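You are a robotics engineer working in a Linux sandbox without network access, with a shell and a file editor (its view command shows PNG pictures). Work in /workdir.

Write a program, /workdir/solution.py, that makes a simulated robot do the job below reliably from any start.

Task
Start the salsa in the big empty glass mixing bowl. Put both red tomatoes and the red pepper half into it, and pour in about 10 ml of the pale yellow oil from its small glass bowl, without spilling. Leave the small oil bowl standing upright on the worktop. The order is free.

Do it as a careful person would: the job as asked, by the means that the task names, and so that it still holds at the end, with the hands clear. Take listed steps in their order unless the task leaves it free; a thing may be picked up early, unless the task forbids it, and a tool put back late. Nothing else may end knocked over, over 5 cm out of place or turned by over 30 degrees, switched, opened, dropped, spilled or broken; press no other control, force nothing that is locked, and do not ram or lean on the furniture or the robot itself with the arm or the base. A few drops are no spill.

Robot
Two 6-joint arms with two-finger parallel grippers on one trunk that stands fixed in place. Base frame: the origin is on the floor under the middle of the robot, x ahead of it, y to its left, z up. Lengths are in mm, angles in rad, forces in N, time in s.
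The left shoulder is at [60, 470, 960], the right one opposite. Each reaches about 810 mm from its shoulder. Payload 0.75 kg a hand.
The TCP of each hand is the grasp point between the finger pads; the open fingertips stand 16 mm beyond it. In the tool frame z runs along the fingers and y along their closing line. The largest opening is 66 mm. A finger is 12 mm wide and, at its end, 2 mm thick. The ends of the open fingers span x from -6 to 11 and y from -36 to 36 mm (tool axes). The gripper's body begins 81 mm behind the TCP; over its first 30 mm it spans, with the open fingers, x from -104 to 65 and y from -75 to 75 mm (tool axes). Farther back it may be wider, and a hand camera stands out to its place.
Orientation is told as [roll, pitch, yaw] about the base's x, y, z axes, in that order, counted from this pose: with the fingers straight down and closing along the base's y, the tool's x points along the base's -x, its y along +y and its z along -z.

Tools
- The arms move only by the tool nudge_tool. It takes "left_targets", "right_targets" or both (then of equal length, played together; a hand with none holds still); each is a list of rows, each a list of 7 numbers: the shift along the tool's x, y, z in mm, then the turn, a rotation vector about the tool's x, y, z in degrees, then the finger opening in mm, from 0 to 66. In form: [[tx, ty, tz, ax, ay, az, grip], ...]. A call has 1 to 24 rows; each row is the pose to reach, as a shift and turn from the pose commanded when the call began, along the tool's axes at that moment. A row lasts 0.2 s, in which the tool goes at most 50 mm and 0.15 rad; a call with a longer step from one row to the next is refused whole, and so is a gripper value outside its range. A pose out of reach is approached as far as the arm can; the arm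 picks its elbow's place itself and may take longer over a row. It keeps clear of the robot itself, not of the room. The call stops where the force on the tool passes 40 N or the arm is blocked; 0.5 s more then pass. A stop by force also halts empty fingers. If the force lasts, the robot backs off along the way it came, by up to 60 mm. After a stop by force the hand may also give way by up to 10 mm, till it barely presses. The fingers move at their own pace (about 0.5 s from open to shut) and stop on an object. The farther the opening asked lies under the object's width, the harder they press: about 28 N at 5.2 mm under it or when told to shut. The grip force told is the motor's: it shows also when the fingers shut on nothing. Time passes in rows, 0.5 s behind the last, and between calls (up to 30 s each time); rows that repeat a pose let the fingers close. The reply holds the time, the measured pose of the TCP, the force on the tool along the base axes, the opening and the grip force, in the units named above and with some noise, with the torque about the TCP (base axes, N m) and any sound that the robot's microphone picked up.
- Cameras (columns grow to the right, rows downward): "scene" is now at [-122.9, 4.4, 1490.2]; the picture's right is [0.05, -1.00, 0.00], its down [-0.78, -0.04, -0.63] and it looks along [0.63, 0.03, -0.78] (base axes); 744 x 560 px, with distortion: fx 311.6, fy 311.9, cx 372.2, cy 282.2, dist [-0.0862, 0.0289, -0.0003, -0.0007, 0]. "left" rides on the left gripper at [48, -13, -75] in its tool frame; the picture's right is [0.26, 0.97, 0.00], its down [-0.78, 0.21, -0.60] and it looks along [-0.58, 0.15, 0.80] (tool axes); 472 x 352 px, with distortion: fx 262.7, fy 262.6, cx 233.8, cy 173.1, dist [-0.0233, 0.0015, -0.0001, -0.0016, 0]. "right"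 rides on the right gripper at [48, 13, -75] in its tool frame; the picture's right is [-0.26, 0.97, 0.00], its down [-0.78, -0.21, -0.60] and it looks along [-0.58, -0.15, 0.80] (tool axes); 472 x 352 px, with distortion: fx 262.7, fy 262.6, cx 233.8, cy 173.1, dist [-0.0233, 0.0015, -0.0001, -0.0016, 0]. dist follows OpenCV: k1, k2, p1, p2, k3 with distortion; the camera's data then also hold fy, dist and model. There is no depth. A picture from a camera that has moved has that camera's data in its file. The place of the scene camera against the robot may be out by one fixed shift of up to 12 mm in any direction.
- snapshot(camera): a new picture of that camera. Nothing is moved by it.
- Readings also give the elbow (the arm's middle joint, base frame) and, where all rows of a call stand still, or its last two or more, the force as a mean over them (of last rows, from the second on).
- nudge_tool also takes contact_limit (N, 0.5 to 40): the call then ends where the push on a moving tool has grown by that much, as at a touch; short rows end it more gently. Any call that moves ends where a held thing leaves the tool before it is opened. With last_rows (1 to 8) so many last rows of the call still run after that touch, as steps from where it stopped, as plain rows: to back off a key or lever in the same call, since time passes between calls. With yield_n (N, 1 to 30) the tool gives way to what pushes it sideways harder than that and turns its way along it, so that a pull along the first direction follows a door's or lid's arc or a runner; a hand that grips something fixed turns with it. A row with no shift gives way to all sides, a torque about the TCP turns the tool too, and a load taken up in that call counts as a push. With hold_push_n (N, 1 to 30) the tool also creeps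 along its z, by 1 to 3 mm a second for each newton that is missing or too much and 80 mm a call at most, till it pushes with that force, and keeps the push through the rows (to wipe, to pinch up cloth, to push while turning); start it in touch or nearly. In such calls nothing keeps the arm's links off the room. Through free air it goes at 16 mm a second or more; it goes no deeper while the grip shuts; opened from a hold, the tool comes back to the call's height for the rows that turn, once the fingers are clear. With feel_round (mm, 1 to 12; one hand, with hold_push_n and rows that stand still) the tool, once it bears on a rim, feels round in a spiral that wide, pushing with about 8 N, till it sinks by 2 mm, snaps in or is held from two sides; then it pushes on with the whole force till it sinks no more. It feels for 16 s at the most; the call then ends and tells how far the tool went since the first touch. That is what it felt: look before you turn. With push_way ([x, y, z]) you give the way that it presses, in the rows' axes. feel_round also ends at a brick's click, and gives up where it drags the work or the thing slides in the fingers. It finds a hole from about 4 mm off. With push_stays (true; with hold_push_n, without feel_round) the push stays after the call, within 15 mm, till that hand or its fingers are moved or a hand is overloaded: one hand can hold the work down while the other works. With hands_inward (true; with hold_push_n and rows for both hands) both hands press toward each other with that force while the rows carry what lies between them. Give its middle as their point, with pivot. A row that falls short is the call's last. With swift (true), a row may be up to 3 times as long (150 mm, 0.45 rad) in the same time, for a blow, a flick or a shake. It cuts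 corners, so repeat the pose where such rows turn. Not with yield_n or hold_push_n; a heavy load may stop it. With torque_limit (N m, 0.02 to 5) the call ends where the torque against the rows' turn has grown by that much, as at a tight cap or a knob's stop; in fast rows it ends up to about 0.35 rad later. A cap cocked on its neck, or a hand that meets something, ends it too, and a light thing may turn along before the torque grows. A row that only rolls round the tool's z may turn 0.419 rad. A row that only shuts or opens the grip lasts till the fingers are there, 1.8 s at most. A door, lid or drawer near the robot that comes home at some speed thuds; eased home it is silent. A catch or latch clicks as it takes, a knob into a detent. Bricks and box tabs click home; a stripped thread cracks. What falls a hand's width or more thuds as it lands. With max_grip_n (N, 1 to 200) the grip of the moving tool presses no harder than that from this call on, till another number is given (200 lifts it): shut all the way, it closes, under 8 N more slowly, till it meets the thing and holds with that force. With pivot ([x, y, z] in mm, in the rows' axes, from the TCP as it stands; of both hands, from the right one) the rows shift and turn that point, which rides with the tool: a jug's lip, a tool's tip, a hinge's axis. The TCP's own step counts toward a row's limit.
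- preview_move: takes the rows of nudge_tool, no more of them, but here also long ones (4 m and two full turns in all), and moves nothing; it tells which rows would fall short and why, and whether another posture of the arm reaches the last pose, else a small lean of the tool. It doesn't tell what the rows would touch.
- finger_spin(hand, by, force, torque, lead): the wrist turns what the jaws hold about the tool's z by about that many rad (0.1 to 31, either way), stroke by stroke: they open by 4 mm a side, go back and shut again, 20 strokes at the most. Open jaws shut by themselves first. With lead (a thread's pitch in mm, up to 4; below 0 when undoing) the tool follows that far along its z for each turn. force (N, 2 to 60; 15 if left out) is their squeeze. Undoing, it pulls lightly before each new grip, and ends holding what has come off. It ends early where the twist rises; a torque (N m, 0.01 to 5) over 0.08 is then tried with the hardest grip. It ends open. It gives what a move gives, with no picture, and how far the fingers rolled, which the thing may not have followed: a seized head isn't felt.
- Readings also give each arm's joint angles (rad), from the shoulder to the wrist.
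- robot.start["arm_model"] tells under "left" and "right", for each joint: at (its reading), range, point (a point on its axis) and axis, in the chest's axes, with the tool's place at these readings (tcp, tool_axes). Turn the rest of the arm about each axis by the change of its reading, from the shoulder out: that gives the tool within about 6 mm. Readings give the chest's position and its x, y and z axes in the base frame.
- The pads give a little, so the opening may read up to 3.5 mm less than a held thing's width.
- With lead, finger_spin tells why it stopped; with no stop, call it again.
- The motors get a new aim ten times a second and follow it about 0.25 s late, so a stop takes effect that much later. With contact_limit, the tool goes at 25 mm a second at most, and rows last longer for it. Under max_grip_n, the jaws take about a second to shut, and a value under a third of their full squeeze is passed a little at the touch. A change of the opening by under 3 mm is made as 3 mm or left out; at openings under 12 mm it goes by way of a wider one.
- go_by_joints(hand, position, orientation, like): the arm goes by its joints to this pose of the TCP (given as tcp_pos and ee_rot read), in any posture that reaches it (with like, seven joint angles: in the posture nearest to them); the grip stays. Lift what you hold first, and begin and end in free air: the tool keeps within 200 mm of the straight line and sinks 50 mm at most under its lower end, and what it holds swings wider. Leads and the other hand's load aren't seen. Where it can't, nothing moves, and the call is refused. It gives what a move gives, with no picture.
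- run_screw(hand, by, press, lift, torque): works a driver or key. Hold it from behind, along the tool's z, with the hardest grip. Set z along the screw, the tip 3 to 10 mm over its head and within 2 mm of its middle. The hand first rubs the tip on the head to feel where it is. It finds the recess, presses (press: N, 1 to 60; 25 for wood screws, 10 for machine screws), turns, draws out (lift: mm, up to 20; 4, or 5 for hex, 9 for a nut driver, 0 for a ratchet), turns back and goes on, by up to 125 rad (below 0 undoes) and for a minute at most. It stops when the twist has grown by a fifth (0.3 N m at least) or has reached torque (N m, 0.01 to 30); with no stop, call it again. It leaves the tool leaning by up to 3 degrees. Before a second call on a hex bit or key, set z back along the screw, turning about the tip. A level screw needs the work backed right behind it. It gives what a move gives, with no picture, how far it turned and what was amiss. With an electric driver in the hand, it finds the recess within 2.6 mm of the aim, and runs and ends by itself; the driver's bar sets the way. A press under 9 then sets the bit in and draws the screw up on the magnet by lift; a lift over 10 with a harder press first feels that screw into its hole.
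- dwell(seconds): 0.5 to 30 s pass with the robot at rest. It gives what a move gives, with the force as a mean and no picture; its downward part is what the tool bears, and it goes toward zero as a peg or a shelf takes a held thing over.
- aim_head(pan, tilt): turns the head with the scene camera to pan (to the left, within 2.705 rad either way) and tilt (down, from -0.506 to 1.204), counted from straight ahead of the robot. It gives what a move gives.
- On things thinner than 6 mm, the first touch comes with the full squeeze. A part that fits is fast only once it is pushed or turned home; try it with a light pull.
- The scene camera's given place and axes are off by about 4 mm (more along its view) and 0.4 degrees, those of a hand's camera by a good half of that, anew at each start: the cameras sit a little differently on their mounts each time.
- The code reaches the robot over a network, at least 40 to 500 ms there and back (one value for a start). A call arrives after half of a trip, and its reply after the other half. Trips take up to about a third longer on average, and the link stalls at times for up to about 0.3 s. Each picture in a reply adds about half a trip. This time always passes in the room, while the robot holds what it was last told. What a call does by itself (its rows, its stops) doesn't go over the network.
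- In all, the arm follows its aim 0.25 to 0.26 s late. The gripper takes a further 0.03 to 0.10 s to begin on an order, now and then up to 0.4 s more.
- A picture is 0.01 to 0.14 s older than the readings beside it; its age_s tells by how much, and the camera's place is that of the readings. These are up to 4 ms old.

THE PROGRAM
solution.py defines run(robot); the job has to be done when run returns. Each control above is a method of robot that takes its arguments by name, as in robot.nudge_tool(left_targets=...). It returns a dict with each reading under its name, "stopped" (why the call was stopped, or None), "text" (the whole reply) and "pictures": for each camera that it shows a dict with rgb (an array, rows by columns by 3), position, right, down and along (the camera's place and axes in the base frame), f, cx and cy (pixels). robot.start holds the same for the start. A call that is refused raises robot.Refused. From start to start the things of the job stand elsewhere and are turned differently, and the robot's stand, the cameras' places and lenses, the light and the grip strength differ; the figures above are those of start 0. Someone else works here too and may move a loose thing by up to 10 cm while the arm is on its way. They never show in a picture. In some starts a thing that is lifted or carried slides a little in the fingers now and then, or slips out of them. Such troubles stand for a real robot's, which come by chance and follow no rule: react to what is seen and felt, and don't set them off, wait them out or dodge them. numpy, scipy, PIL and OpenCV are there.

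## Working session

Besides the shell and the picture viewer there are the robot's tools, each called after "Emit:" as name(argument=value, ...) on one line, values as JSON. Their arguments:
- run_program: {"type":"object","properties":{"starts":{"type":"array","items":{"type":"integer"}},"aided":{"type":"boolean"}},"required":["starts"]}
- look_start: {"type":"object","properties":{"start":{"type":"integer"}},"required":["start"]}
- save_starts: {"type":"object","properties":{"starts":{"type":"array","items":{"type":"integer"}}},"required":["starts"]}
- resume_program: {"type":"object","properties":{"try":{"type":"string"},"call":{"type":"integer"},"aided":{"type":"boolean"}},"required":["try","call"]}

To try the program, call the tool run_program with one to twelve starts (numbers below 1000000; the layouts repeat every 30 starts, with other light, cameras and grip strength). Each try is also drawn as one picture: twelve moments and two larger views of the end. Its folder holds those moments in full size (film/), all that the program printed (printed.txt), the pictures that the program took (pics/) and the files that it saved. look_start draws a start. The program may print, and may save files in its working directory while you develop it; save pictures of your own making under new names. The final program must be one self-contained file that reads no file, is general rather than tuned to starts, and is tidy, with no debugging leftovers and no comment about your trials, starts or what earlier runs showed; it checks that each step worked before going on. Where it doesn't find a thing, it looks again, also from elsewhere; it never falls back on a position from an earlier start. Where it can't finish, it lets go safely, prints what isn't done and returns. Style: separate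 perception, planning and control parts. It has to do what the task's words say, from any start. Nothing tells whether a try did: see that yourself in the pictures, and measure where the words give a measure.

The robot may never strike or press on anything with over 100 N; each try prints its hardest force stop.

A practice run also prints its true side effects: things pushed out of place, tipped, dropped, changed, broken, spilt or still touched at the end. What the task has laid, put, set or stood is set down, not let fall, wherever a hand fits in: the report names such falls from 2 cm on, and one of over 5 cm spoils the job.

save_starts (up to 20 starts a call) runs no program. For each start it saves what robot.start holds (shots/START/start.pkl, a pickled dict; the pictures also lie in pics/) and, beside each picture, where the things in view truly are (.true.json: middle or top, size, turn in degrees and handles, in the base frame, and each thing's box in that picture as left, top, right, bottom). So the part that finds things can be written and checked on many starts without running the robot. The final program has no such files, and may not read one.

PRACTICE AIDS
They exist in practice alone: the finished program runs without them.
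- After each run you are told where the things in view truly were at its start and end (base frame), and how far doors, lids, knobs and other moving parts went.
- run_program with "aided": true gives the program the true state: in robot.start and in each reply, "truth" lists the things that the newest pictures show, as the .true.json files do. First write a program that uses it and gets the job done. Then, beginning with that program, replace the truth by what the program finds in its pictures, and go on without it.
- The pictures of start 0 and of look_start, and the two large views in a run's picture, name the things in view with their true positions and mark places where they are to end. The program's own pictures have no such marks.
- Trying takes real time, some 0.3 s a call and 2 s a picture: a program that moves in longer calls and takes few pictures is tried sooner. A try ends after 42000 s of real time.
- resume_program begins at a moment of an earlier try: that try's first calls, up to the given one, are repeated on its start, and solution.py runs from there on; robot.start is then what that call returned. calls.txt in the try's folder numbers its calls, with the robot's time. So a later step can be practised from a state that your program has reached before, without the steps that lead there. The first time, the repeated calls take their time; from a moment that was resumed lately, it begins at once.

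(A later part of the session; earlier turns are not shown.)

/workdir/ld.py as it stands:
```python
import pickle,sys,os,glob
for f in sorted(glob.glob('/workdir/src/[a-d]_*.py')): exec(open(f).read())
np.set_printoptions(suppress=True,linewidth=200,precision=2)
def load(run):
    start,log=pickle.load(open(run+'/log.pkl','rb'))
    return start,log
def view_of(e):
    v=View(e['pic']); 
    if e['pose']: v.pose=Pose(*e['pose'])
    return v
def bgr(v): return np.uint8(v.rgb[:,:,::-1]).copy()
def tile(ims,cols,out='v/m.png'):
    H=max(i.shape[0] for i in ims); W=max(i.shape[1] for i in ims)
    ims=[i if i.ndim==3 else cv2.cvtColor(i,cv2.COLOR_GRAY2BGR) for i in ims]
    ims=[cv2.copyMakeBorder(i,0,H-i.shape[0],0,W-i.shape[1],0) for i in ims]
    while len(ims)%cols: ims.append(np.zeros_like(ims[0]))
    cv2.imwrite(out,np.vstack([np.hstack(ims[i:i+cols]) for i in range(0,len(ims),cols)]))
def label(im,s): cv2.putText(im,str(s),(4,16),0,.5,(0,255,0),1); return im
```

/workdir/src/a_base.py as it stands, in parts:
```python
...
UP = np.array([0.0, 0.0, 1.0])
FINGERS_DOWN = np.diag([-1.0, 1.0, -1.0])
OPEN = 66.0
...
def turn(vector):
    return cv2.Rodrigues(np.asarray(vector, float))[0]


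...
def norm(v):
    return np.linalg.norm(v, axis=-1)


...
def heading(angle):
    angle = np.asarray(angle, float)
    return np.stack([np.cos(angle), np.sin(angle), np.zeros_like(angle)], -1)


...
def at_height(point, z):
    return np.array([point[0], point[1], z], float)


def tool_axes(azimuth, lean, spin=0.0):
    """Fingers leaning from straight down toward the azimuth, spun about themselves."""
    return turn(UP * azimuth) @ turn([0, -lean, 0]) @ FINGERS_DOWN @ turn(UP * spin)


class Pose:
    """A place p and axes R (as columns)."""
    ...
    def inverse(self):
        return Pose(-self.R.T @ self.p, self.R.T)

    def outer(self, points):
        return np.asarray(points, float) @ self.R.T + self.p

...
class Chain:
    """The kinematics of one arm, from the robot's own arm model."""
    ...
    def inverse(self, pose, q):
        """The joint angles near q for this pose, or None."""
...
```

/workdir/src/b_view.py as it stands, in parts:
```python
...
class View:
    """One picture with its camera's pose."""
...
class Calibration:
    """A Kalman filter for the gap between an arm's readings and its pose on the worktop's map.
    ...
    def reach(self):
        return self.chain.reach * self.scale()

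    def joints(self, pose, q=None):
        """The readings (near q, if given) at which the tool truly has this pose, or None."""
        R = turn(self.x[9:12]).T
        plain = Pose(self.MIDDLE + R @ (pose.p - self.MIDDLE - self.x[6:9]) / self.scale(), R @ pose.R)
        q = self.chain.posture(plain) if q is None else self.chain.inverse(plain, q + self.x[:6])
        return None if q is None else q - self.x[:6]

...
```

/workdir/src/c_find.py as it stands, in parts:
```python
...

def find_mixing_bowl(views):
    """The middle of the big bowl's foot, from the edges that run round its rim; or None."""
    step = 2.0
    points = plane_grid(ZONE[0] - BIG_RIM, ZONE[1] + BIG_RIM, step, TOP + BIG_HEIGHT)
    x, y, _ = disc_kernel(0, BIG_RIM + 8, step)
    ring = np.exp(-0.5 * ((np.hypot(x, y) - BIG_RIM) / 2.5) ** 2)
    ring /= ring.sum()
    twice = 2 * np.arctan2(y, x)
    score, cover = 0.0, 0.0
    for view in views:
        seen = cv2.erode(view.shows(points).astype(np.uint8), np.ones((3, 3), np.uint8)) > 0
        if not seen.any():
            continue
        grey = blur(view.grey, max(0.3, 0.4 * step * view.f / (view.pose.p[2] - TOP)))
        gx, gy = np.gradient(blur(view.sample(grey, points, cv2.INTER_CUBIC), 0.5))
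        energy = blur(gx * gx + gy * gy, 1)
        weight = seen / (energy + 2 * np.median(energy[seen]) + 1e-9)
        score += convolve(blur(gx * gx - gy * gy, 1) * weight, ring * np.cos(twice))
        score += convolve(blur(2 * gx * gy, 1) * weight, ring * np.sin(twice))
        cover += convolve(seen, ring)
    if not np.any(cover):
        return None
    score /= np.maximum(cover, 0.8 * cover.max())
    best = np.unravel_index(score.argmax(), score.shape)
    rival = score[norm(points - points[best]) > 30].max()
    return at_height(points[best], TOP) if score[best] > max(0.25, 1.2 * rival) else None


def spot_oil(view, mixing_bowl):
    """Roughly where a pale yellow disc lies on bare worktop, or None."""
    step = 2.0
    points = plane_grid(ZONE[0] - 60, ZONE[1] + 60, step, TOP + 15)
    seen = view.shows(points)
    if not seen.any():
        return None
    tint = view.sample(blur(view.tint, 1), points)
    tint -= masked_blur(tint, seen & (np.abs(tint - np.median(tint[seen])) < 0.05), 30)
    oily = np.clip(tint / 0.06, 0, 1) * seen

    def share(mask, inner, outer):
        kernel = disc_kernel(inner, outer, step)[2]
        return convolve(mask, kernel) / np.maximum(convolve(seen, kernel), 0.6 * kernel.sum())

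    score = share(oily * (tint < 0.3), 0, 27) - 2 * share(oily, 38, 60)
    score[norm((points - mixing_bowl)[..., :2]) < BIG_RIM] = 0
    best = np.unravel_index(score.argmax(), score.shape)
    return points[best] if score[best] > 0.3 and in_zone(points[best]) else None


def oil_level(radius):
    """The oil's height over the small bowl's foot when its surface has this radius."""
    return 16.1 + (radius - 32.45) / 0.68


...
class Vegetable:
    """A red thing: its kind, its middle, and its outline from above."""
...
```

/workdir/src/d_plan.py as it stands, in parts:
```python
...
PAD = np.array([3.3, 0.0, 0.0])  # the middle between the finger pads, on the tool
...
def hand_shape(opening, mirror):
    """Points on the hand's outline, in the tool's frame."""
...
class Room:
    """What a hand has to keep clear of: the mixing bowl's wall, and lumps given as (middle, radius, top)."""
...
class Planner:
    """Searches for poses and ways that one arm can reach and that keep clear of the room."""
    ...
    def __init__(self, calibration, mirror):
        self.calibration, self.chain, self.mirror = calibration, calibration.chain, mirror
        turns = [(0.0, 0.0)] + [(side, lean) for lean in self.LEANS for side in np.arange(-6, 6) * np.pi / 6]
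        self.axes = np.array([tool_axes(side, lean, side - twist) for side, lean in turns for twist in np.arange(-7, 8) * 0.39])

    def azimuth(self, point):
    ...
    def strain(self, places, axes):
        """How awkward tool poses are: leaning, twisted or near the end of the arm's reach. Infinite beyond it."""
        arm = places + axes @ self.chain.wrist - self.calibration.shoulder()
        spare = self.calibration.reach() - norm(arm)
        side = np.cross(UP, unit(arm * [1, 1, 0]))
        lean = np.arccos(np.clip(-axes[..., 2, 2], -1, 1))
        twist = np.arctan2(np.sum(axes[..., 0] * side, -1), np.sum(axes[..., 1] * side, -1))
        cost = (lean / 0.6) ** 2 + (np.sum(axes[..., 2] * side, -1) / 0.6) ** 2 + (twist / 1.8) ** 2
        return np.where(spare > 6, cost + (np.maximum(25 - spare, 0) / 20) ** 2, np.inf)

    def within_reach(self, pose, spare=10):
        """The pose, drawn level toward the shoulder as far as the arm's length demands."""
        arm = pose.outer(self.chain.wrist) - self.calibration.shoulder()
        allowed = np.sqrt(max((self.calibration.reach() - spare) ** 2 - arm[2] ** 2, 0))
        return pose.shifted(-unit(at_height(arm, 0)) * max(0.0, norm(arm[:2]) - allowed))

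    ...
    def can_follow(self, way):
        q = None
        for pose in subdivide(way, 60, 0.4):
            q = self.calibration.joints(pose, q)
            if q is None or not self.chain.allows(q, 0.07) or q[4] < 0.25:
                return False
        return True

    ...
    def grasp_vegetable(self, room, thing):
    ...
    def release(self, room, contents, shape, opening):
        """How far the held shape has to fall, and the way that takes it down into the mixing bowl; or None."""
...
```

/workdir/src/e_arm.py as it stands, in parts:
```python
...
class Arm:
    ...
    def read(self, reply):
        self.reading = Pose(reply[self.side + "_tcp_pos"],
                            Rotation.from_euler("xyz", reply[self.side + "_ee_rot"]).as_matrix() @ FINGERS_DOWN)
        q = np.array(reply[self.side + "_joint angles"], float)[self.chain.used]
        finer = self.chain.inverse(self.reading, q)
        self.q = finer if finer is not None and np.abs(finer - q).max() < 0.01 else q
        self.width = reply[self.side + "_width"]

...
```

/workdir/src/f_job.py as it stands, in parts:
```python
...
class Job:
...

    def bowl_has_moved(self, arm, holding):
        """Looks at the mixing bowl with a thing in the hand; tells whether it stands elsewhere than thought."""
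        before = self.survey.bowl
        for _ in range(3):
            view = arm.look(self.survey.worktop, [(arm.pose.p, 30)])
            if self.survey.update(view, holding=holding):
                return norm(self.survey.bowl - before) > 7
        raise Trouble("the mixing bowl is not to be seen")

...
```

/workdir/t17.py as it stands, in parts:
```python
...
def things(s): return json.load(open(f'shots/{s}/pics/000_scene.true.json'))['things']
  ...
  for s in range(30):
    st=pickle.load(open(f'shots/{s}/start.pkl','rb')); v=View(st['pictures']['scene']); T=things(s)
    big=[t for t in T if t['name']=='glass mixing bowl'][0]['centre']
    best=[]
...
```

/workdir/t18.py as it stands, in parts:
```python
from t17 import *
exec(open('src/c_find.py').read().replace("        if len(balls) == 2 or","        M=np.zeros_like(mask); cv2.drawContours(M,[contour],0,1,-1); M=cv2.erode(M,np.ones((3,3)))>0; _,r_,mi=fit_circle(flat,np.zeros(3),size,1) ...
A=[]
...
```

```bash
cd /workdir && cut -c1-150 runs/024_start3/printed.txt | head -26; cat runs/016_start3/calls.txt | sed -n '26,30p' | cut -c1-300; ls runs/016_start3
```

```text
r base  q2 1.40 spare 107 |F| 18.7 [-15.  -6.  -9.] tau [-0.43  1.86  6.16 -0.22  4.19 -0.07] miss [ -2.   3.  -4.   8. -13.  -2.] 
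r +1 +1 q2 1.45 spare 116 |F|  5.8 [ 1. -1.  6.] tau [-0.5  -2.27 -2.05 -0.26 -0.38 -0.02] miss [-1.  6.  6.  5. -2.  0.] 
r -1 -1 q2 1.40 spare 107 |F|  8.0 [ 1.  0. -8.] tau [-0.03  3.68  2.78  0.06  0.39  0.01] miss [ -3. -34.  -5.   6.  -5.  -2.] 
r -1 +1 q2 1.45 spare 115 |F| 20.9 [18.  6.  9.] tau [ 0.01 -0.68 -5.86  0.01 -3.97 -0.01] miss [ -4. -34.  13.   5.  -7.  -1.] 
r +1 -1 q2 1.41 spare 108 |F| 19.7 [-16.  -5. -10.] tau [-0.06  1.92  6.24 -0.06  3.86  0.  ] miss [-2.  6. -9.  4. -3.  1.] 
r base  q2 0.96 spare  43 |F| 28.9 [-22.  -6. -18.] tau [0.22 3.75 7.78 0.16 5.32 0.04] miss [-2.  4. -8.  3. -3.  4.] 
r +1 +1 q2 1.00 spare  48 |F| 10.7 [ 5.  1. 10.] tau [-0.23 -4.   -3.88 -0.01 -1.48 -0.  ] miss [-1.  4.  9.  2. -6.  3.] 
r -1 -1 q2 0.95 spare  43 |F| 10.6 [ -1.   0. -10.] tau [ 0.27  5.08  3.95 -0.    1.1  -0.06] miss [ -3. -40.  -3.   5.  -4.   2.] 
r -1 +1 q2 1.00 spare  48 |F| 28.4 [23.  7. 15.] tau [-0.2  -2.14 -7.11 -0.17 -5.52 -0.02] miss [ -3. -39.  15.   3.  -9.   3.] 
r +1 -1 q2 0.95 spare  43 |F| 28.9 [-22.  -6. -18.] tau [ 0.61  3.95  7.92  0.13  5.44 -0.06] miss [-2. -1. -2.  2. -6.  3.] 
r base  q2 0.70 spare  19 |F| 34.7 [-26.  -8. -21.] tau [0.05 4.48 8.05 0.08 6.4  0.02] miss [-2. -1.  2.  3. -9.  5.] 
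r +1 +1 q2 0.75 spare  23 |F| 13.0 [ 7.  2. 11.] tau [-0.04 -4.21 -4.17 -0.   -2.07 -0.02] miss [-1. -0.  6.  1. -4.  5.] 
r -1 -1 q2 0.70 spare  19 |F| 10.7 [ -2.  -0. -11.] tau [ 0.21  5.43  3.99 -0.03  1.36 -0.06] miss [ -2. -44.   2.   2.  -7.   5.] 
r -1 +1 q2 0.74 spare  22 |F| 36.5 [29.  9. 21.] tau [ 0.   -3.39 -7.96 -0.06 -6.63 -0.05] miss [ -3. -44.  20.   1. -15.   5.] 
r +1 -1 q2 0.70 spare  19 |F| 34.8 [-26.  -8. -22.] tau [ 0.26  4.68  8.16  0.05  6.41 -0.04] miss [-2. -3.  2.  1. -6.  5.] 
r base  q2 0.55 spare   9 |F| 23.6 [-18.  -6. -14.] tau [-0.08  2.93  5.05 -0.02  4.68 -0.07] miss [ -2.  -3.   3.   7. -12.  -0.] 
r +1 +1 q2 0.60 spare  12 |F| 13.3 [ 6.  2. 12.] tau [-0.22 -5.15 -4.36 -0.01 -2.13  0.02] miss [-1. -2. 14.  5. -6.  1.] 
r -1 -1 q2 0.54 spare   9 |F|  9.7 [ 9.  4. -1.] tau [ 0.49  3.06  0.66  0.07 -0.99 -0.04] miss [ -2. -49.  12.   5. -15.   1.] 
r -1 +1 q2 0.60 spare  12 |F|  4.2 [-3. -1. -3.] tau [ 0.02  0.59  0.95 -0.04  0.8  -0.02] miss [ -3. -44.  15.   6. -12.   0.] STOP stopped in row 5 
r +1 -1 q2 0.54 spare   9 |F| 21.4 [15.  5. 15.] tau [ 0.19 -3.84 -4.9   0.05 -3.74  0.  ] miss [-2. -2. 10.  1. -4.  1.] 
r home q2 1.39 spare 105 |F| 20.2 [18.  6.  8.] tau [ 0.14 -0.68 -5.74  0.13 -4.32  0.01] miss [ -1. -20.   9.  -2.   7.  -2.] 
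l base  q2 1.41 spare 108 |F| 16.0 [-13.  -5.  -7.] tau [ 0.48  1.29  5.13  0.08  3.66 -0.06] miss [ -1.   5.  -7.  -1. -11.   0.] 
l +1 +1 q2 1.45 spare 115 |F|  6.5 [1. 1. 6.] tau [-0.24 -2.54 -2.44 -0.01 -0.58  0.  ] miss [-1.  5. 10. -2. -9. -0.] 
l -1 -1 q2 1.40 spare 106 |F|  9.8 [  1.  -0. -10.] tau [ 0.15  4.27  3.27 -0.    0.34  0.03] miss [ -1. -36.   3.  -4. -10.   2.] 
l -1 +1 q2 1.45 spare 115 |F| 17.9 [16.  5.  6.] tau [ 0.05 -0.29 -4.94  0.04 -3.7   0.01] miss [ -0. -32.  14.  -4.  -8.   2.] 
l +1 -1 q2 1.40 spare 107 |F| 16.7 [-14.  -4.  -9.] tau [0.12 1.84 5.51 0.08 3.54 0.01] miss [  1.   3.  -4.  -5. -11.   3.] 
26 40.6 s snapshot
27 41.5 s snapshot
28 43.5 s nudge_tool
29 45.0 s nudge_tool
30 45.2 s snapshot
calls.txt
film
film.png
log.pkl
pics
printed.txt
solution.py
```

```bash
cd /workdir && python3 - <<'E'
import re
p='src/d_plan.py'; s=open(p).read()
s=s.replace("""        self.calibration, self.chain, self.mirror = calibration, calibration.chain, mirror
""","""        self.calibration, self.chain, self.mirror = calibration, calibration.chain, mirror
        # The reach that is left unused: in a stretched arm the joints' friction reads as a force that stops it.
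        self.spare = 25.0
""")
s=s.replace("return np.where(spare > 6, cost + (np.maximum(25 - spare, 0) / 20) ** 2, np.inf)","return np.where(spare > self.spare, cost + (np.maximum(55 - spare, 0) / 22) ** 2, np.inf)")
s=s.replace("def within_reach(self, pose, spare=10):","def within_reach(self, pose, slack=0.0):")
s=s.replace("(self.calibration.reach() - spare) ** 2 - arm[2]","(self.calibration.reach() - self.spare + slack) ** 2 - arm[2]")
open(p,'w').write(s)
E
cat > t28.py <<'E'
from t17 import *
import time
def planners(st,spare=None):
    PL={}
    for h,m in (('right',1),('left',-1)):
        t=Pose(st[h+'_tcp_pos'],Rotation.from_euler('xyz',st[h+'_ee_rot']).as_matrix()@FINGERS_DOWN)
        PL[h]=Planner(Calibration(Chain(st['arm_model'][h],Pose([0,0,960],np.eye(3))),t.inverse()@View(st['pictures'][h]).pose),m)
        if spare: PL[h].spare=spare
    return PL
if __name__=='__main__':
  st=pickle.load(open(f'shots/0/start.pkl','rb'))
  for spare in (15,25,35):
    P=planners(st,spare)['left']
    for d in (560,590,620,640,660,680,700,720):
        big=np.array([60,470,900.])+d*heading(-0.9); room=Room(big)
        c=np.array([450,250,922.]); g=P.grasp_vegetable(room,Vegetable('tomato',c,None))
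        out=[]
        for contents in ([],[at_height(big,928)]):
            r=P.release(room,contents,g.shape,62)
            out.append('none' if not r else 'fall %2.0f lean %.2f at %s'%(r[0],np.arccos(-r[1][-1].R[2,2]),(turn(UP*0.9)@(r[1][-1].outer(g.shape).mean(0)-big))[:2].round()))
        print(spare,d,out)
E
python3 t28.py; grep -l worktop shots/3/pics/*.true.json | head -1 | xargs python3 -c "
import json,sys
print([t for t in json.load(open(sys.argv[1]))['things'] if 'worktop' in t['name']])"
```

```text
15 560 ['fall  2 lean 0.15 at [-15.  -4.]', 'fall 14 lean 0.54 at [ 39. -31.]']
15 590 ['fall  2 lean 0.30 at [-0. -0.]', 'fall 14 lean 0.54 at [ 39. -31.]']
15 620 ['fall  2 lean 0.54 at [26.  3.]', 'fall 14 lean 0.78 at [50.  6.]']
15 640 ['fall  4 lean 0.66 at [26.  3.]', 'fall 14 lean 0.78 at [50.  6.]']
15 660 ['fall  4 lean 0.66 at [26.  3.]', 'fall 15 lean 0.90 at [50.  6.]']
15 680 ['fall 14 lean 0.78 at [38. 18.]', 'fall 15 lean 0.90 at [50.  6.]']
15 700 ['fall 18 lean 1.00 at [ 48. -14.]', 'fall 18 lean 1.00 at [ 48. -14.]']
15 720 ['none', 'none']
25 560 ['fall  2 lean 0.15 at [-15.  -4.]', 'fall 14 lean 0.54 at [ 39. -31.]']
25 590 ['fall  2 lean 0.30 at [-0. -0.]', 'fall 14 lean 0.54 at [ 39. -31.]']
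25 620 ['fall  2 lean 0.54 at [26.  3.]', 'fall 14 lean 0.78 at [50.  6.]']
25 640 ['fall  4 lean 0.66 at [26.  3.]', 'fall 14 lean 0.78 at [50.  6.]']
25 660 ['fall  4 lean 0.66 at [26.  3.]', 'fall 15 lean 0.90 at [50.  6.]']
25 680 ['fall 18 lean 1.00 at [ 48. -14.]', 'fall 18 lean 1.00 at [ 48. -14.]']
25 700 ['fall 35 lean 1.00 at [38. 18.]', 'fall 35 lean 1.00 at [38. 18.]']
25 720 ['none', 'none']
35 560 ['fall  2 lean 0.15 at [-15.  -4.]', 'fall 14 lean 0.54 at [ 39. -31.]']
35 590 ['fall  2 lean 0.30 at [-0. -0.]', 'fall 14 lean 0.54 at [ 39. -31.]']
35 620 ['fall  2 lean 0.54 at [26.  3.]', 'fall 14 lean 0.78 at [50.  6.]']
35 640 ['fall  4 lean 0.66 at [26.  3.]', 'fall 14 lean 0.78 at [50.  6.]']
35 660 ['fall 14 lean 0.78 at [38. 18.]', 'fall 15 lean 0.90 at [50.  6.]']
35 680 ['fall 18 lean 1.00 at [ 48. -14.]', 'fall 18 lean 1.00 at [ 48. -14.]']
35 700 ['none', 'none']
35 720 ['none', 'none']
[{'name': 'speckled worktop', 'top': [890.0, 50.0, 900.0], 'size': [2120.0, 840.0], 'yaw': -90.0, 'box': [-12, 61, 478, 354]}]
```

```bash
cd /workdir && grep -v "stops so far" runs/016_start8/printed.txt | cut -c1-220 | grep -n -B22 -A8 "left the tool" | head -90
```

```text
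510-   bowl_contents (np.float64(4504.0), [array([32.,  0.]), array([-22.,   4.])])
511-Trying again: the mixing bowl is not to be seen.
512-   survey True bowl [410.  56.] oil [650. -98.] [('pep', 397, -165)]
513-   survey True bowl [410.  56.] oil [650. -98.] [('pep', 397, -165)]
514-   bowl_contents (np.float64(4496.0), [array([32.,  0.]), array([-22.,   4.])])
515-   release fall 24
516-   release fall 7
517-[519 1019s] go look_at r [ 395. -160. 1051.] lean 0.15 calls 1 err [ 1.3 -0.6 -3.7] [-0.1  0.3  0.2] w 65.9 F 25
518-[520] look r True upd [-0.1  1.1 -1.4] [-0.1  0.1 -0.2] scale 1.0061+-0.0011
519-   survey True bowl [410.  56.] oil [650. -98.] [('pep', 399, -167)]
520-[522 1026s] go take_vegetable r [ 410. -178. 1034.] lean 0.00 calls 1 err [  2.8  -3.1 -11.1] [-1.1  1.1 -0.4] w 65.9 F 12
521-[524 1029s] go take_vegetable r [ 410. -178.  978.] lean 0.00 calls 2 err [-0.6  0.8 -0.4] [ 0.3 -0.3  0.2] w 65.9 F 7
522-[525] look r True upd [-0.3  0.3 -0.6] [-0.1 -0.   0. ] scale 1.0062+-0.0011
523-   vegetable_shift [0. 0. 0.]
524-[527 1034s] go take_vegetable r [ 410. -178.  926.] lean 0.00 calls 2 err [-0.5  0.7  0.1] [-0.   0.3  0.2] w 65.9 F 17
525-[528] look r True upd [-0.8 -0.1 -0. ] [-0.1 -0.1 -0. ] scale 1.0062+-0.0011
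526-   vegetable_shift [-1.  0.  0.]
527-[529] grip 0 4.0 -> 53.0 3.8
528-[530 1040s] go lay_in_bowl r [ 410. -178. 1043.] lean 0.00 calls 1 err [ 0.3  0.8 -0.3] [-0.2  0.2 -0.2] w 53.0 F 22
529-[531] look r True upd [-0.5 -0.4  0.3] [-0. -0. -0.] scale 1.0062+-0.0011
530-   survey True bowl [410.  56.] oil [650. -98.] []
531-   release fall 22
532:  [533] STOP stopped in row 19 (right hand): the held thing left the tool; the commanded pose is now the measured one
533:  [533] TEXT stopped in row 19 (right hand): the held thing left the tool; the commanded pose is now the measured one
534-[534 1052s] go park r [ 300. -470. 1160.] lean 0.00 calls 1 err [-4.2 -1.5  4.9] [ 2.3 -2.6  0.5] w 65.9 F 14
535-   survey True bowl [410.  58.] oil [650. -98.] []
536-   bowl_contents (np.float64(7268.0), [array([36.,  8.]), array([-18., -16.]), array([ -4., -42.]), array([-20.,  12.]), array([ 24., -44.])])
537:Trying again: the right arm was stopped: stopped in row 19 (right hand): the held thing left the tool; the commanded pose is now the measured one.
538-   survey True bowl [410.  58.] oil [650. -98.] []
539-   survey True bowl [410.  58.] oil [650. -98.] []
540-   survey True bowl [410.  58.] oil [650. -98.] []
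541-Not done: 0 ml of oil were measured to go in instead of 10; the oil bowl was not seen standing on the worktop.
```

```bash
cd /workdir && grep -v "stops so far" runs/016_start8/printed.txt | cut -c1-170 | grep -n "grip\|Trying\|release\|contents\|lay_in" | sed -n '8,110p'
```

```text
263:Trying again: the oil could not be measured.
267:   bowl_contents (np.float64(0.0), [])
268:   release fall 2
279:[274] grip 0 4.0 -> 47.6 5.2
280:[275 592s] go lay_in_bowl l [ 406.  213. 1047.] lean 0.15 calls 1 err [ 0.1  0.3 -3.9] [0.  0.3 0.2] w 47.2 F 10
283:   release fall 2
284:[278 597s] go lay_in_bowl l [ 400.   64. 1046.] lean 0.00 calls 1 err [ 0.5 -0.3 -0.4] [ 0.2  0.1 -0.6] w 47.2 F 33
287:[281 602s] go lay_in_bowl l [411.  51. 971.] lean 0.00 calls 1 err [-0.8 -0.8  0.2] [ 0.   0.3 -0.2] w 47.2 F 9
290:[285 607s] go lay_in_bowl l [411.  51. 936.] lean 0.00 calls 2 err [-1.   1.3 -1.8] [ 0.5  0.1 -0.4] w 47.2 F 11
291:[286] grip 61 None -> 61.2 0.1
292:[287 612s] go lay_in_bowl l [ 402.   63. 1046.] lean 0.00 calls 1 err [0.5 0.7 5.4] [-0.3 -0.5 -0.1] w 61.2 F 26
295:   bowl_contents (np.float64(2408.0), [array([-14.,   0.])])
297:   bowl_contents (np.float64(2408.0), [array([-14.,   0.])])
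298:   release fall 2
309:[303] grip 0 4.0 -> 49.1 2.7
310:[304 641s] go lay_in_bowl l [ 468.  307. 1046.] lean 0.00 calls 1 err [ 0.9  0.1 -1.7] [-0.2  0.   0. ] w 49.1 F 10
313:   release fall 2
314:[307 647s] go lay_in_bowl l [ 440.   37. 1047.] lean 0.30 calls 1 err [ 1.6  0.4 -3.6] [0.4 0.2 0.1] w 49.1 F 33
317:[312 654s] go lay_in_bowl l [440.  37. 972.] lean 0.30 calls 3 err [-0.2 -0.5  2. ] [-0.1 -0.  -0.2] w 49.1 F 14
329:[325] grip 66.0 None -> 65.9 0.0
333:   bowl_contents (np.float64(2420.0), [array([-14.,   0.])])
334:Trying again: the mixing bowl is not to be seen.
337:   bowl_contents (np.float64(2412.0), [array([-14.,   0.])])
338:   release fall 2
349:[342] grip 0 4.0 -> 48.4 4.9
350:[343 705s] go lay_in_bowl l [ 467.  307. 1046.] lean 0.00 calls 1 err [-0.   0.4  0.2] [0.2 0.1 0.3] w 48.4 F 10
353:   release fall 2
354:[346 712s] go lay_in_bowl l [ 440.   37. 1047.] lean 0.30 calls 1 err [ 0.4 -1.1 -5.8] [ 0.4  0.4 -0.5] w 48.4 F 32
365:[358] grip 66.0 None -> 65.9 0.2
369:   bowl_contents (np.float64(2408.0), [array([-14.,   0.])])
370:Trying again: the mixing bowl is not to be seen.
373:   bowl_contents (np.float64(2412.0), [array([-14.,   0.])])
374:   release fall 2
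385:[375] grip 0 4.0 -> 48.8 2.7
386:[376 760s] go lay_in_bowl l [ 467.  305. 1046.] lean 0.00 calls 1 err [ 0.5  1.1 -1.6] [0.2 0.3 0.2] w 48.8 F 9
389:   release fall 2
390:[379 766s] go lay_in_bowl l [ 422.   83. 1046.] lean 0.00 calls 1 err [ 0.4 -1.3 -5. ] [ 0.4  0.3 -0.7] w 48.8 F 33
393:[386 776s] go lay_in_bowl l [446.  57. 971.] lean 0.00 calls 5 err [-2.7  1.3 -2.4] [ 0.5  0.6 -0.3] w 48.8 F 28
396:[391 784s] go lay_in_bowl l [447.  56. 936.] lean 0.00 calls 3 err [ 0.5 -0.1  0.2] [ 0.  -0.   0.1] w 48.8 F 31
397:[392] grip 63 None -> 62.8 0.0
398:[393 788s] go lay_in_bowl l [ 422.   82. 1042.] lean 0.01 calls 1 err [-1.1 -2.6  3.8] [-0.5 -0.3 -0.4] w 62.8 F 14
401:   bowl_contents (np.float64(4484.0), [array([34.,  0.]), array([-22.,   2.])])
403:   bowl_contents (np.float64(4496.0), [array([34.,  0.]), array([-22.,   2.])])
404:   release fall 24
405:   release fall 17
416:[411] grip 0 4.0 -> 58.1 2.9
417:[412 823s] go lay_in_bowl r [ 433. -156. 1043.] lean 0.00 calls 1 err [ 2.   0.4 -0.1] [-0.  -0.  -0.2] w 58.1 F 26
420:   release fall 22
421:[416 833s] go lay_in_bowl r [ 394.   83. 1050.] lean 0.66 calls 2 err [-1.9  0.7 -3.1] [-0.4  0.1 -0.1] w 58.1 F 25
432:[433] grip 66.0 None -> 65.9 0.1
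436:   bowl_contents (np.float64(4468.0), [array([34.,  0.]), array([-22.,   2.])])
437:Trying again: the mixing bowl is not to be seen.
440:   bowl_contents (np.float64(4476.0), [array([34.,  0.]), array([-22.,   4.])])
441:   release fall 27
442:   release fall 6
453:[458] grip 0 4.0 -> 59.7 2.4
454:[459 914s] go lay_in_bowl l [ 405. -126. 1045.] lean 0.75 calls 1 err [ 2.2  0.4 -5.6] [0.5 0.  0.2] w 59.7 F 9
465:[471] grip 66.0 None -> 65.9 0.1
469:   bowl_contents (np.float64(4488.0), [array([32.,  0.]), array([-22.,   4.])])
470:Trying again: the mixing bowl is not to be seen.
473:   bowl_contents (np.float64(4484.0), [array([32.,  0.]), array([-22.,   2.])])
474:   release fall 25
475:   release fall 19
486:[488] grip 0 4.0 -> 53.4 4.6
487:[489 967s] go lay_in_bowl r [ 406. -172. 1043.] lean 0.00 calls 1 err [-0.5  2.3 -3.4] [-0.1  0.1  0.4] w 53.0 F 18
490:   release fall 26
491:[492 973s] go lay_in_bowl r [ 402.   80. 1043.] lean 0.66 calls 1 err [-1.6  0.6 -1.3] [-0.4 -0.2  0.2] w 53.0 F 31
494:[498 980s] go lay_in_bowl r [413.  95. 992.] lean 0.66 calls 4 err [-0.5 -0.3 -2.3] [-0.3  0.5 -0.1] w 53.0 F 9
506:[511] grip 66.0 None -> 65.9 0.1
510:   bowl_contents (np.float64(4504.0), [array([32.,  0.]), array([-22.,   4.])])
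511:Trying again: the mixing bowl is not to be seen.
514:   bowl_contents (np.float64(4496.0), [array([32.,  0.]), array([-22.,   4.])])
515:   release fall 24
516:   release fall 7
527:[529] grip 0 4.0 -> 53.0 3.8
528:[530 1040s] go lay_in_bowl r [ 410. -178. 1043.] lean 0.00 calls 1 err [ 0.3  0.8 -0.3] [-0.2  0.2 -0.2] w 53.0 F 22
531:   release fall 22
536:   bowl_contents (np.float64(7268.0), [array([36.,  8.]), array([-18., -16.]), array([ -4., -42.]), array([-20.,  12.]), array([ 24., -44.])])
537:Trying again: the right arm was stopped: stopped in row 19 (right hand): the held thing left the tool; the commanded pose is now the measured one.
```

```bash
cd /workdir && cat > t29.py <<'E'
from ld import *
import inspect
src=open('src/c_find.py').read()
f=src[src.index('def find_mixing_bowl'):src.index('def spot_oil')]
f=f.replace('find_mixing_bowl','fmb').replace("    best = np.unravel","    return points,score\n    best = np.unravel")
exec(f)
for run in sys.argv[1:]:
    st,log=load(run)
    for a,b in zip(log,log[1:]):
        if a['side']!='scene' and b['side']=='scene' and 'bowl_has_moved' in a['tag']:
            T=[t for t in a['truth'] if 'mixing' in t['name']]
            out=[]
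            P,S=fmb([view_of(a),view_of(b)]); 
            if 'ref' not in dir() or ref[0]!=run: ref=(run,P[np.unravel_index(S.argmax(),S.shape)])
            for vs in ([view_of(a),view_of(b)],[view_of(a)],[view_of(b)]):
                r=fmb(vs)
                if r is None: out.append('none'); continue
                P,S=r; d=norm(P-ref[1]); k=np.unravel_index(np.where(d<8,S,-1).argmax(),S.shape)
                out.append('%.2f %s riv %.2f'%(S[k],(P[k]-ref[1])[:2],S[d>30].max()))
            print(a['n'],a['tag'].split('/')[-2],a['side'][0],a['tool'][0].round(),a['located'],' | '.join(out))
E
python3 t29.py runs/016_start8 runs/016_start3 2>&1 | cut -c1-200
```

```text
21 tip_oil_bowl r [ 397. -282. 1057.] True 0.39 [0. 0.] riv 0.19 | 0.00 [2. 0.] riv 0.24 | 0.47 [2. 0.] riv 0.26
25 tip_oil_bowl r [ 329.   13. 1049.] True 0.32 [2. 0.] riv 0.23 | 0.34 [6. 4.] riv 0.33 | 0.30 [-4. -2.] riv 0.28
28 tip_oil_bowl r [ 353.   64. 1025.] True 0.35 [-2.  0.] riv 0.17 | 0.12 [-6.  2.] riv 0.31 | 0.47 [-2.  0.] riv 0.24
276 lay_in_bowl l [ 405.  215. 1044.] True 0.36 [ 0. -2.] riv 0.15 | 0.21 [ 0. -6.] riv 0.21 | 0.46 [2. 0.] riv 0.19
279 lay_in_bowl l [ 402.   63. 1046.] True 0.36 [0. 0.] riv 0.14 | 0.13 [6. 4.] riv 0.27 | 0.52 [0. 0.] riv 0.16
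282 lay_in_bowl l [410.  50. 972.] True 0.49 [0. 2.] riv 0.23 | 0.14 [2. 6.] riv 0.27 | 0.47 [0. 0.] riv 0.23
305 lay_in_bowl l [ 470.  307. 1045.] True 0.38 [2. 0.] riv 0.19 | 0.00 [ 6. -4.] riv 0.22 | 0.47 [2. 0.] riv 0.22
308 lay_in_bowl l [ 442.   37. 1044.] True 0.27 [0. 0.] riv 0.12 | -0.00 [-2.  0.] riv 0.21 | 0.47 [0. 0.] riv 0.16
313 lay_in_bowl l [439.  36. 975.] True 0.22 [0. 0.] riv 0.15 | 0.01 [6. 2.] riv 0.24 | 0.41 [-2.  0.] riv 0.23
315 lay_in_bowl l [439.  37. 975.] True 0.23 [0. 0.] riv 0.16 | 0.02 [6. 2.] riv 0.22 | 0.41 [-2.  0.] riv 0.23
317 lay_in_bowl l [440.  37. 976.] True 0.23 [0. 0.] riv 0.16 | 0.01 [ 6. -4.] riv 0.22 | 0.42 [-2.  0.] riv 0.23
344 lay_in_bowl l [ 468.  308. 1047.] True 0.36 [2. 0.] riv 0.19 | 0.00 [ 4. -2.] riv 0.23 | 0.47 [2. 0.] riv 0.22
347 lay_in_bowl l [ 440.   36. 1041.] True 0.25 [-2.  0.] riv 0.12 | 0.00 [-6.  0.] riv 0.21 | 0.44 [0. 0.] riv 0.16
349 lay_in_bowl l [ 440.   36. 1042.] True 0.25 [-2.  0.] riv 0.12 | -0.00 [-6.  0.] riv 0.20 | 0.44 [0. 0.] riv 0.16
351 lay_in_bowl l [ 440.   36. 1042.] True 0.25 [0. 0.] riv 0.12 | -0.00 [-6.  0.] riv 0.21 | 0.44 [0. 0.] riv 0.16
377 lay_in_bowl l [ 468.  306. 1046.] True 0.37 [2. 0.] riv 0.20 | 0.00 [4. 4.] riv 0.26 | 0.47 [2. 0.] riv 0.22
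380 lay_in_bowl l [ 422.   82. 1042.] True 0.40 [2. 2.] riv 0.14 | 0.11 [4. 6.] riv 0.19 | 0.47 [0. 0.] riv 0.16
387 lay_in_bowl l [442.  57. 972.] True 0.42 [0. 0.] riv 0.19 | 0.02 [ 0. -6.] riv 0.20 | 0.42 [0. 0.] riv 0.19
413 lay_in_bowl r [ 434. -156. 1043.] True 0.30 [2. 0.] riv 0.16 | 0.00 [-4.  6.] riv 0.12 | 0.47 [2. 0.] riv 0.27
417 lay_in_bowl r [ 392.   82. 1047.] True 0.21 [0. 2.] riv 0.18 | -0.00 [0. 6.] riv 0.21 | 0.44 [0. 0.] riv 0.26
419 lay_in_bowl r [ 392.   82. 1048.] True 0.21 [0. 2.] riv 0.17 | -0.01 [0. 6.] riv 0.21 | 0.44 [0. 0.] riv 0.25
421 lay_in_bowl r [ 392.   82. 1048.] True 0.21 [0. 2.] riv 0.18 | 0.00 [-2.  6.] riv 0.21 | 0.44 [0. 0.] riv 0.25
460 lay_in_bowl l [ 407. -125. 1040.] True 0.17 [0. 2.] riv 0.15 | 0.00 [ 0. -2.] riv 0.31 | 0.28 [0. 2.] riv 0.26
462 lay_in_bowl l [ 407. -125. 1041.] True 0.16 [0. 2.] riv 0.15 | 0.00 [-4.  2.] riv 0.29 | 0.28 [0. 2.] riv 0.26
464 lay_in_bowl l [ 407. -125. 1042.] True 0.17 [0. 2.] riv 0.15 | 0.00 [-2. -2.] riv 0.28 | 0.29 [0. 2.] riv 0.26
490 lay_in_bowl r [ 405. -169. 1040.] True 0.36 [4. 2.] riv 0.17 | 0.20 [6. 0.] riv 0.23 | 0.47 [2. 0.] riv 0.27
493 lay_in_bowl r [ 400.   81. 1044.] True 0.26 [2. 2.] riv 0.16 | -0.07 [4. 6.] riv 0.31 | 0.45 [0. 2.] riv 0.22
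499 lay_in_bowl r [413.  94. 989.] True 0.20 [0. 0.] riv 0.17 | -0.04 [-4. -6.] riv 0.29 | 0.45 [0. 0.] riv 0.23
501 lay_in_bowl r [413.  94. 991.] True 0.20 [0. 0.] riv 0.18 | -0.04 [-4. -6.] riv 0.30 | 0.45 [0. 0.] riv 0.23
503 lay_in_bowl r [414.  94. 992.] True 0.21 [0. 0.] riv 0.18 | -0.04 [-4. -6.] riv 0.32 | 0.46 [0. 0.] riv 0.23
531 lay_in_bowl r [ 410. -177. 1043.] True 0.31 [2. 0.] riv 0.18 | 0.00 [6. 4.] riv 0.11 | 0.45 [2. 0.] riv 0.27
26 tip_oil_bowl r [ 581. -263. 1044.] True 0.48 [0. 0.] riv 0.24 | 0.00 [-6. -2.] riv 0.19 | 0.54 [0. 0.] riv 0.31
60 tip_oil_bowl r [ 580. -264. 1052.] True 0.48 [0. 0.] riv 0.24 | -0.01 [ 6. -4.] riv 0.22 | 0.54 [0. 0.] riv 0.31
99 tip_oil_bowl r [ 579. -263. 1052.] True 0.49 [0. 0.] riv 0.24 | 0.00 [ 2. -2.] riv 0.26 | 0.55 [0. 0.] riv 0.30
136 lay_in_bowl l [ 579.  172. 1046.] True 0.47 [0. 0.] riv 0.21 | 0.01 [-2.  0.] riv 0.21 | 0.54 [0. 0.] riv 0.24
139 lay_in_bowl l [ 572.  -34. 1045.] True 0.26 [2. 0.] riv 0.18 | -0.06 [-4.  6.] riv 0.24 | 0.56 [2. 0.] riv 0.29
142 lay_in_bowl l [ 582.  -43. 1016.] True 0.31 [2. 2.] riv 0.22 | -0.11 [4. 6.] riv 0.38 | 0.58 [2. 0.] riv 0.31
172 lay_in_bowl l [ 672.  262. 1044.] True 0.47 [0. 0.] riv 0.22 | 0.00 [-6.  4.] riv 0.24 | 0.53 [0. 0.] riv 0.25
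212 lay_in_bowl l [ 671.  262. 1044.] True 0.47 [0. 0.] riv 0.22 | 0.00 [-2. -6.] riv 0.28 | 0.53 [0. 0.] riv 0.25
248 lay_in_bowl l [ 669.  259. 1048.] True 0.47 [0. 0.] riv 0.22 | 0.00 [-4. -4.] riv 0.26 | 0.53 [0. 0.] riv 0.25
279 lay_in_bowl l [ 669.  257. 1047.] True 0.47 [0. 0.] riv 0.22 | 0.00 [-2.  2.] riv 0.22 | 0.53 [0. 0.] riv 0.25
308 lay_in_bowl l [ 670.  254. 1043.] True 0.48 [0. 0.] riv 0.23 | 0.00 [2. 6.] riv 0.23 | 0.53 [0. 0.] riv 0.25
340 lay_in_bowl l [ 669.  256. 1045.] True 0.48 [0. 0.] riv 0.22 | 0.00 [-2.  0.] riv 0.22 | 0.54 [0. 0.] riv 0.25
374 lay_in_bowl l [ 669.  253. 1046.] True 0.48 [0. 0.] riv 0.23 | 0.00 [ 4. -4.] riv 0.22 | 0.53 [0. 0.] riv 0.25
406 lay_in_bowl l [ 668.  252. 1048.] True 0.48 [0. 0.] riv 0.22 | 0.00 [-6. -2.] riv 0.22 | 0.53 [0. 0.] riv 0.25
445 lay_in_bowl l [ 669.  250. 1046.] True 0.49 [0. 0.] riv 0.23 | 0.00 [-2. -6.] riv 0.20 | 0.53 [0. 0.] riv 0.25
```

```bash
cd /workdir && cat > t30.py <<'E'
from t28 import *
from scipy.spatial import cKDTree
st=pickle.load(open(f'shots/0/start.pkl','rb')); PL=planners(st); G,T=PL['left'],PL['right']
ball=PAD+[0,0,6]
for L in (1.0,1.15):
  for g in np.arange(-4,4)*np.pi/4:
    for dr in (np.pi/2,-np.pi/2):
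        A=tool_axes(-np.pi/2,L,g); B=tool_axes(np.pi/2,L,-g+dr)
        line='L%.2f g%4.0f r%4.0f'%(L,np.degrees(g),np.degrees(-g+dr))
        ha=(hand_shape(OPEN,-1)-ball)@A.T; hb=(hand_shape(OPEN,1)-ball)@B.T
        ha2=(hand_shape(48,-1)-ball)@A.T; hb2=(hand_shape(48,1)-ball)@B.T
        d=cKDTree(ha2).query(hb2)[0].min(); body=cKDTree(ha[hand_shape(OPEN,-1)[:,2]<-30]).query(hb[hand_shape(OPEN,1)[:,2]<-30])[0].min()
        line+=' gap %.0f body %.0f low %.0f cams %.2f %.2f'%(d,body,min(ha[:,2].min(),hb[:,2].min()),-(A@G.calibration.mount.R)[2,2],-(B@T.calibration.mount.R)[2,2])
        for M in ((470,0,1060),(400,-60,1060)):
            a,b=Pose(M-A@ball,A),Pose(M-B@ball,B)
            for P,p in ((G,a),(T,b)):
                q=P.calibration.joints(p); line+=' | '+('none' if q is None else '%s%s'%(q[2:].round(1),'' if P.can_follow([p]) else 'X'))
        print(line)
E
python3 t30.py
```

```text
L1.00 g-180 r 270 gap 27 body 44 low -42 cams 0.92 0.30 | [1.1 0.9 1.  1.9] | [ 1.1  0.9  1.  -2.8] | [1.2 0.9 0.9 2. ] | [ 1.6  1.   0.9 -3. ]X
L1.00 g-180 r  90 gap 27 body 44 low -42 cams 0.92 0.56 | [1.1 0.9 1.  1.9] | [1.1 0.9 1.  0.3] | [1.2 0.9 0.9 2. ] | [1.6 1.  0.9 0.1]
L1.00 g-135 r 225 gap 19 body 46 low -29 cams 0.87 0.69 | [1.1 0.9 1.  1.1] | [1.1 0.9 1.  2.7] | [1.2 0.9 0.9 1.2] | [1.6 1.  0.9 2.5]
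L1.00 g-135 r  45 gap 18 body 45 low -30 cams 0.87 0.18 | [1.1 0.9 1.  1.1] | [ 1.   0.9  1.  -0.4] | [1.2 0.9 0.9 1.2] | [ 1.6  1.   0.9 -0.6]
L1.00 g -90 r 180 gap 27 body 44 low -42 cams 0.56 0.92 | [1.1 0.9 1.  0.3] | [1.1 0.9 1.  1.9] | [1.1 0.9 0.9 0.4] | [1.6 1.  0.9 1.7]
L1.00 g -90 r   0 gap 27 body 50 low -36 cams 0.56 -0.05 | [1.1 0.9 1.  0.3] | [ 1.1  0.9  1.  -1.2] | [1.1 0.9 0.9 0.4] | [ 1.6  1.   0.9 -1.4]
L1.00 g -45 r 135 gap 18 body 45 low -30 cams 0.18 0.87 | [ 1.   0.9  1.  -0.4] | [1.1 0.9 1.  1.1] | [ 1.1  0.9  0.9 -0.3] | [1.6 1.  0.9 0.9]
L1.00 g -45 r -45 gap 17 body 48 low -30 cams 0.18 -0.00 | [ 1.   0.9  1.  -0.4] | [ 1.1  0.9  1.  -2. ] | [ 1.1  0.9  0.9 -0.3] | [ 1.6  1.   0.9 -2.2]
L1.00 g   0 r  90 gap 27 body 50 low -36 cams -0.05 0.56 | [ 1.1  0.9  1.  -1.2] | [1.1 0.9 1.  0.3] | [ 1.1  0.9  0.9 -1.1] | [1.6 1.  0.9 0.1]
L1.00 g   0 r -90 gap 27 body 50 low -36 cams -0.05 0.30 | [ 1.1  0.9  1.  -1.2] | [ 1.1  0.9  1.  -2.8] | [ 1.1  0.9  0.9 -1.1] | [ 1.6  1.   0.9 -3. ]X
L1.00 g  45 r  45 gap 17 body 48 low -30 cams 0.00 0.18 | [ 1.1  0.9  1.  -2. ] | [ 1.   0.9  1.  -0.4] | [ 1.2  0.9  0.9 -1.9] | [ 1.6  1.   0.9 -0.6]
L1.00 g  45 r-135 gap 18 body 50 low -30 cams 0.00 0.69 | [ 1.1  0.9  1.  -2. ] | [1.1 0.9 1.  2.7] | [ 1.2  0.9  0.9 -1.9] | [1.6 1.  0.9 2.5]
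L1.00 g  90 r   0 gap 27 body 50 low -36 cams 0.31 -0.05 | [ 1.1  0.9  1.  -2.8] | [ 1.1  0.9  1.  -1.2] | [ 1.2  0.9  0.9 -2.7] | [ 1.6  1.   0.9 -1.4]
L1.00 g  90 r-180 gap 27 body 44 low -42 cams 0.31 0.92 | [ 1.1  0.9  1.  -2.8] | [1.1 0.9 1.  1.9] | [ 1.2  0.9  0.9 -2.7] | [1.6 1.  0.9 1.7]
L1.00 g 135 r -45 gap 18 body 50 low -30 cams 0.69 -0.00 | [1.1 0.9 1.  2.7] | [ 1.1  0.9  1.  -2. ] | [1.2 0.9 0.8 2.8] | [ 1.6  1.   0.9 -2.2]
L1.00 g 135 r-225 gap 19 body 46 low -29 cams 0.69 0.87 | [1.1 0.9 1.  2.7] | [1.1 0.9 1.  1.1] | [1.2 0.9 0.8 2.8] | [1.6 1.  0.9 0.9]
L1.15 g-180 r 270 gap 27 body 63 low -64 cams 0.85 0.19 | [1.2 1.2 1.  1.7] | [ 1.2  1.2  1.  -3. ]X | [1.3 1.2 0.8 1.7] | [1.7 1.3 0.9 3. ]X
L1.15 g-180 r  90 gap 27 body 63 low -64 cams 0.85 0.47 | [1.2 1.2 1.  1.7] | [1.2 1.2 1.  0.1] | [1.3 1.2 0.8 1.7] | [ 1.7  1.3  0.9 -0.1]
L1.15 g-135 r 225 gap 24 body 59 low -48 cams 0.80 0.60 | [1.2 1.2 1.  0.9] | [1.2 1.2 1.  2.4] | [1.3 1.2 0.8 0.9] | [1.7 1.3 0.9 2.2]
L1.15 g-135 r  45 gap 22 body 57 low -48 cams 0.80 0.05 | [1.2 1.2 1.  0.9] | [ 1.2  1.2  1.  -0.7] | [1.3 1.2 0.8 0.9] | [ 1.7  1.3  0.9 -0.9]
L1.15 g -90 r 180 gap 27 body 63 low -64 cams 0.47 0.85 | [1.2 1.2 1.  0.1] | [1.2 1.2 1.  1.7] | [1.3 1.2 0.8 0.2] | [1.7 1.3 0.9 1.5]
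L1.15 g -90 r   0 gap 27 body 61 low -37 cams 0.47 -0.20 | [1.2 1.2 1.  0.1] | [ 1.2  1.2  1.  -1.4] | [1.3 1.2 0.8 0.2] | [ 1.7  1.3  0.9 -1.7]
L1.15 g -45 r 135 gap 22 body 57 low -48 cams 0.06 0.80 | [ 1.2  1.2  1.  -0.7] | [1.2 1.2 1.  0.9] | [ 1.3  1.2  0.8 -0.6] | [1.7 1.3 0.9 0.7]
L1.15 g -45 r -45 gap 22 body 55 low -33 cams 0.06 -0.14 | [ 1.2  1.2  1.  -0.7] | [ 1.2  1.2  1.  -2.2] | [ 1.3  1.2  0.8 -0.6] | [ 1.7  1.3  0.9 -2.5]
L1.15 g   0 r  90 gap 27 body 61 low -37 cams -0.20 0.47 | [ 1.2  1.2  1.  -1.4] | [1.2 1.2 1.  0.1] | [ 1.3  1.2  0.8 -1.4] | [ 1.7  1.3  0.9 -0.1]
L1.15 g   0 r -90 gap 27 body 61 low -37 cams -0.20 0.19 | [ 1.2  1.2  1.  -1.4] | [ 1.2  1.2  1.  -3. ]X | [ 1.3  1.2  0.8 -1.4] | [1.7 1.3 0.9 3. ]X
L1.15 g  45 r  45 gap 22 body 55 low -33 cams -0.14 0.05 | [ 1.2  1.2  1.  -2.2] | [ 1.2  1.2  1.  -0.7] | [ 1.3  1.2  0.8 -2.2] | [ 1.7  1.3  0.9 -0.9]
L1.15 g  45 r-135 gap 22 body 57 low -48 cams -0.14 0.60 | [ 1.2  1.2  1.  -2.2] | [1.2 1.2 1.  2.4] | [ 1.3  1.2  0.8 -2.2] | [1.7 1.3 0.9 2.2]
L1.15 g  90 r   0 gap 27 body 61 low -37 cams 0.19 -0.20 | [ 1.2  1.2  1.  -3. ]X | [ 1.2  1.2  1.  -1.4] | [ 1.3  1.2  0.8 -3. ]X | [ 1.7  1.3  0.9 -1.7]
L1.15 g  90 r-180 gap 27 body 63 low -64 cams 0.19 0.85 | [ 1.2  1.2  1.  -3. ]X | [1.2 1.2 1.  1.7] | [ 1.3  1.2  0.8 -3. ]X | [1.7 1.3 0.9 1.5]
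L1.15 g 135 r -45 gap 22 body 57 low -48 cams 0.60 -0.14 | [1.2 1.2 1.  2.4] | [ 1.2  1.2  1.  -2.2] | [1.3 1.2 0.8 2.5] | [ 1.7  1.3  0.9 -2.5]
L1.15 g 135 r-225 gap 24 body 59 low -48 cams 0.60 0.80 | [1.2 1.2 1.  2.4] | [1.2 1.2 1.  0.9] | [1.3 1.2 0.8 2.5] | [1.7 1.3 0.9 0.7]
```

```bash
cd /workdir && cat > t31.py <<'E'
from t17 import *
src=open('src/c_find.py').read()
f=src[src.index('def spot_oil'):src.index('def oil_level')]
f=f.replace('spot_oil','so').replace("    best = np.unravel","    return points,score\n    best = np.unravel")
exec(f)
for s in map(int,sys.argv[1:]):
    st=pickle.load(open(f'shots/{s}/start.pkl','rb')); v=View(st['pictures']['scene']); T=things(s)
    big=np.array([t for t in T if t['name']=='glass mixing bowl'][0]['centre']); oil=np.array([t for t in T if t['name']=='oil bowl'][0]['centre'])
    P,S=so(v,big); d=norm((P-oil)[...,:2]); S=S*(P[...,0]<830)*(P[...,0]>200)*(P[...,1]<480)*(P[...,1]>-540); k=np.unravel_index(np.where(d>50,S,-1).argmax(),S.shape)
    print(s,'true %.2f'%S[d<25].max(),'rival %.2f'%S[k],P[k][:2],'d %.0f'%d[k],end=' | ' if s%2==0 else '\n')
E
python3 t31.py $(seq 0 29)
```

```text
0 true 0.90 rival 0.70 [694. -98.] d 286 | 1 true 0.95 rival 0.47 [ 648. -134.] d 246
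2 true 0.84 rival 0.34 [ 646. -276.] d 245 | 3 true 0.91 rival 0.57 [828. -48.] d 288
4 true 0.90 rival 0.46 [ 708. -106.] d 304 | 5 true 0.95 rival 0.65 [694. -92.] d 241
6 true 0.89 rival 0.57 [ 642. -206.] d 254 | 7 true 0.90 rival 0.47 [638. -84.] d 336
8 true 0.90 rival 0.42 [650. -98.] d 321 | 9 true 0.94 rival 0.59 [ 750. -154.] d 227
10 true 0.92 rival 0.41 [ 688. -158.] d 185 | 11 true 0.88 rival 0.39 [660. -96.] d 226
12 true 0.96 rival 0.40 [ 644. -146.] d 174 | 13 true 0.89 rival 0.51 [ 638. -204.] d 227
14 true 0.94 rival 0.53 [ 702. -146.] d 310 | 15 true 0.91 rival 0.63 [ 692. -208.] d 270
16 true 0.91 rival 0.50 [ 684. -192.] d 329 | 17 true 0.95 rival 0.45 [ 646. -146.] d 195
18 true 0.88 rival 0.46 [688. -90.] d 298 | 19 true 0.91 rival 0.68 [ 694. -100.] d 291
20 true 0.90 rival 0.68 [792. -94.] d 288 | 21 true 0.93 rival 0.41 [ 636. -274.] d 230
22 true 0.93 rival 0.58 [ 732. -250.] d 187 | 23 true 0.95 rival 0.54 [ 746. -150.] d 225
24 true 0.90 rival 0.50 [ 692. -160.] d 242 | 25 true 0.95 rival 0.56 [ 798. -112.] d 237
26 true 0.95 rival 0.63 [ 772. -100.] d 195 | 27 true 0.92 rival 0.49 [ 672. -152.] d 278
28 true 0.89 rival 0.68 [ 698. -146.] d 299 | 29 true 0.96 rival 0.46 [660. -42.] d 219
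```

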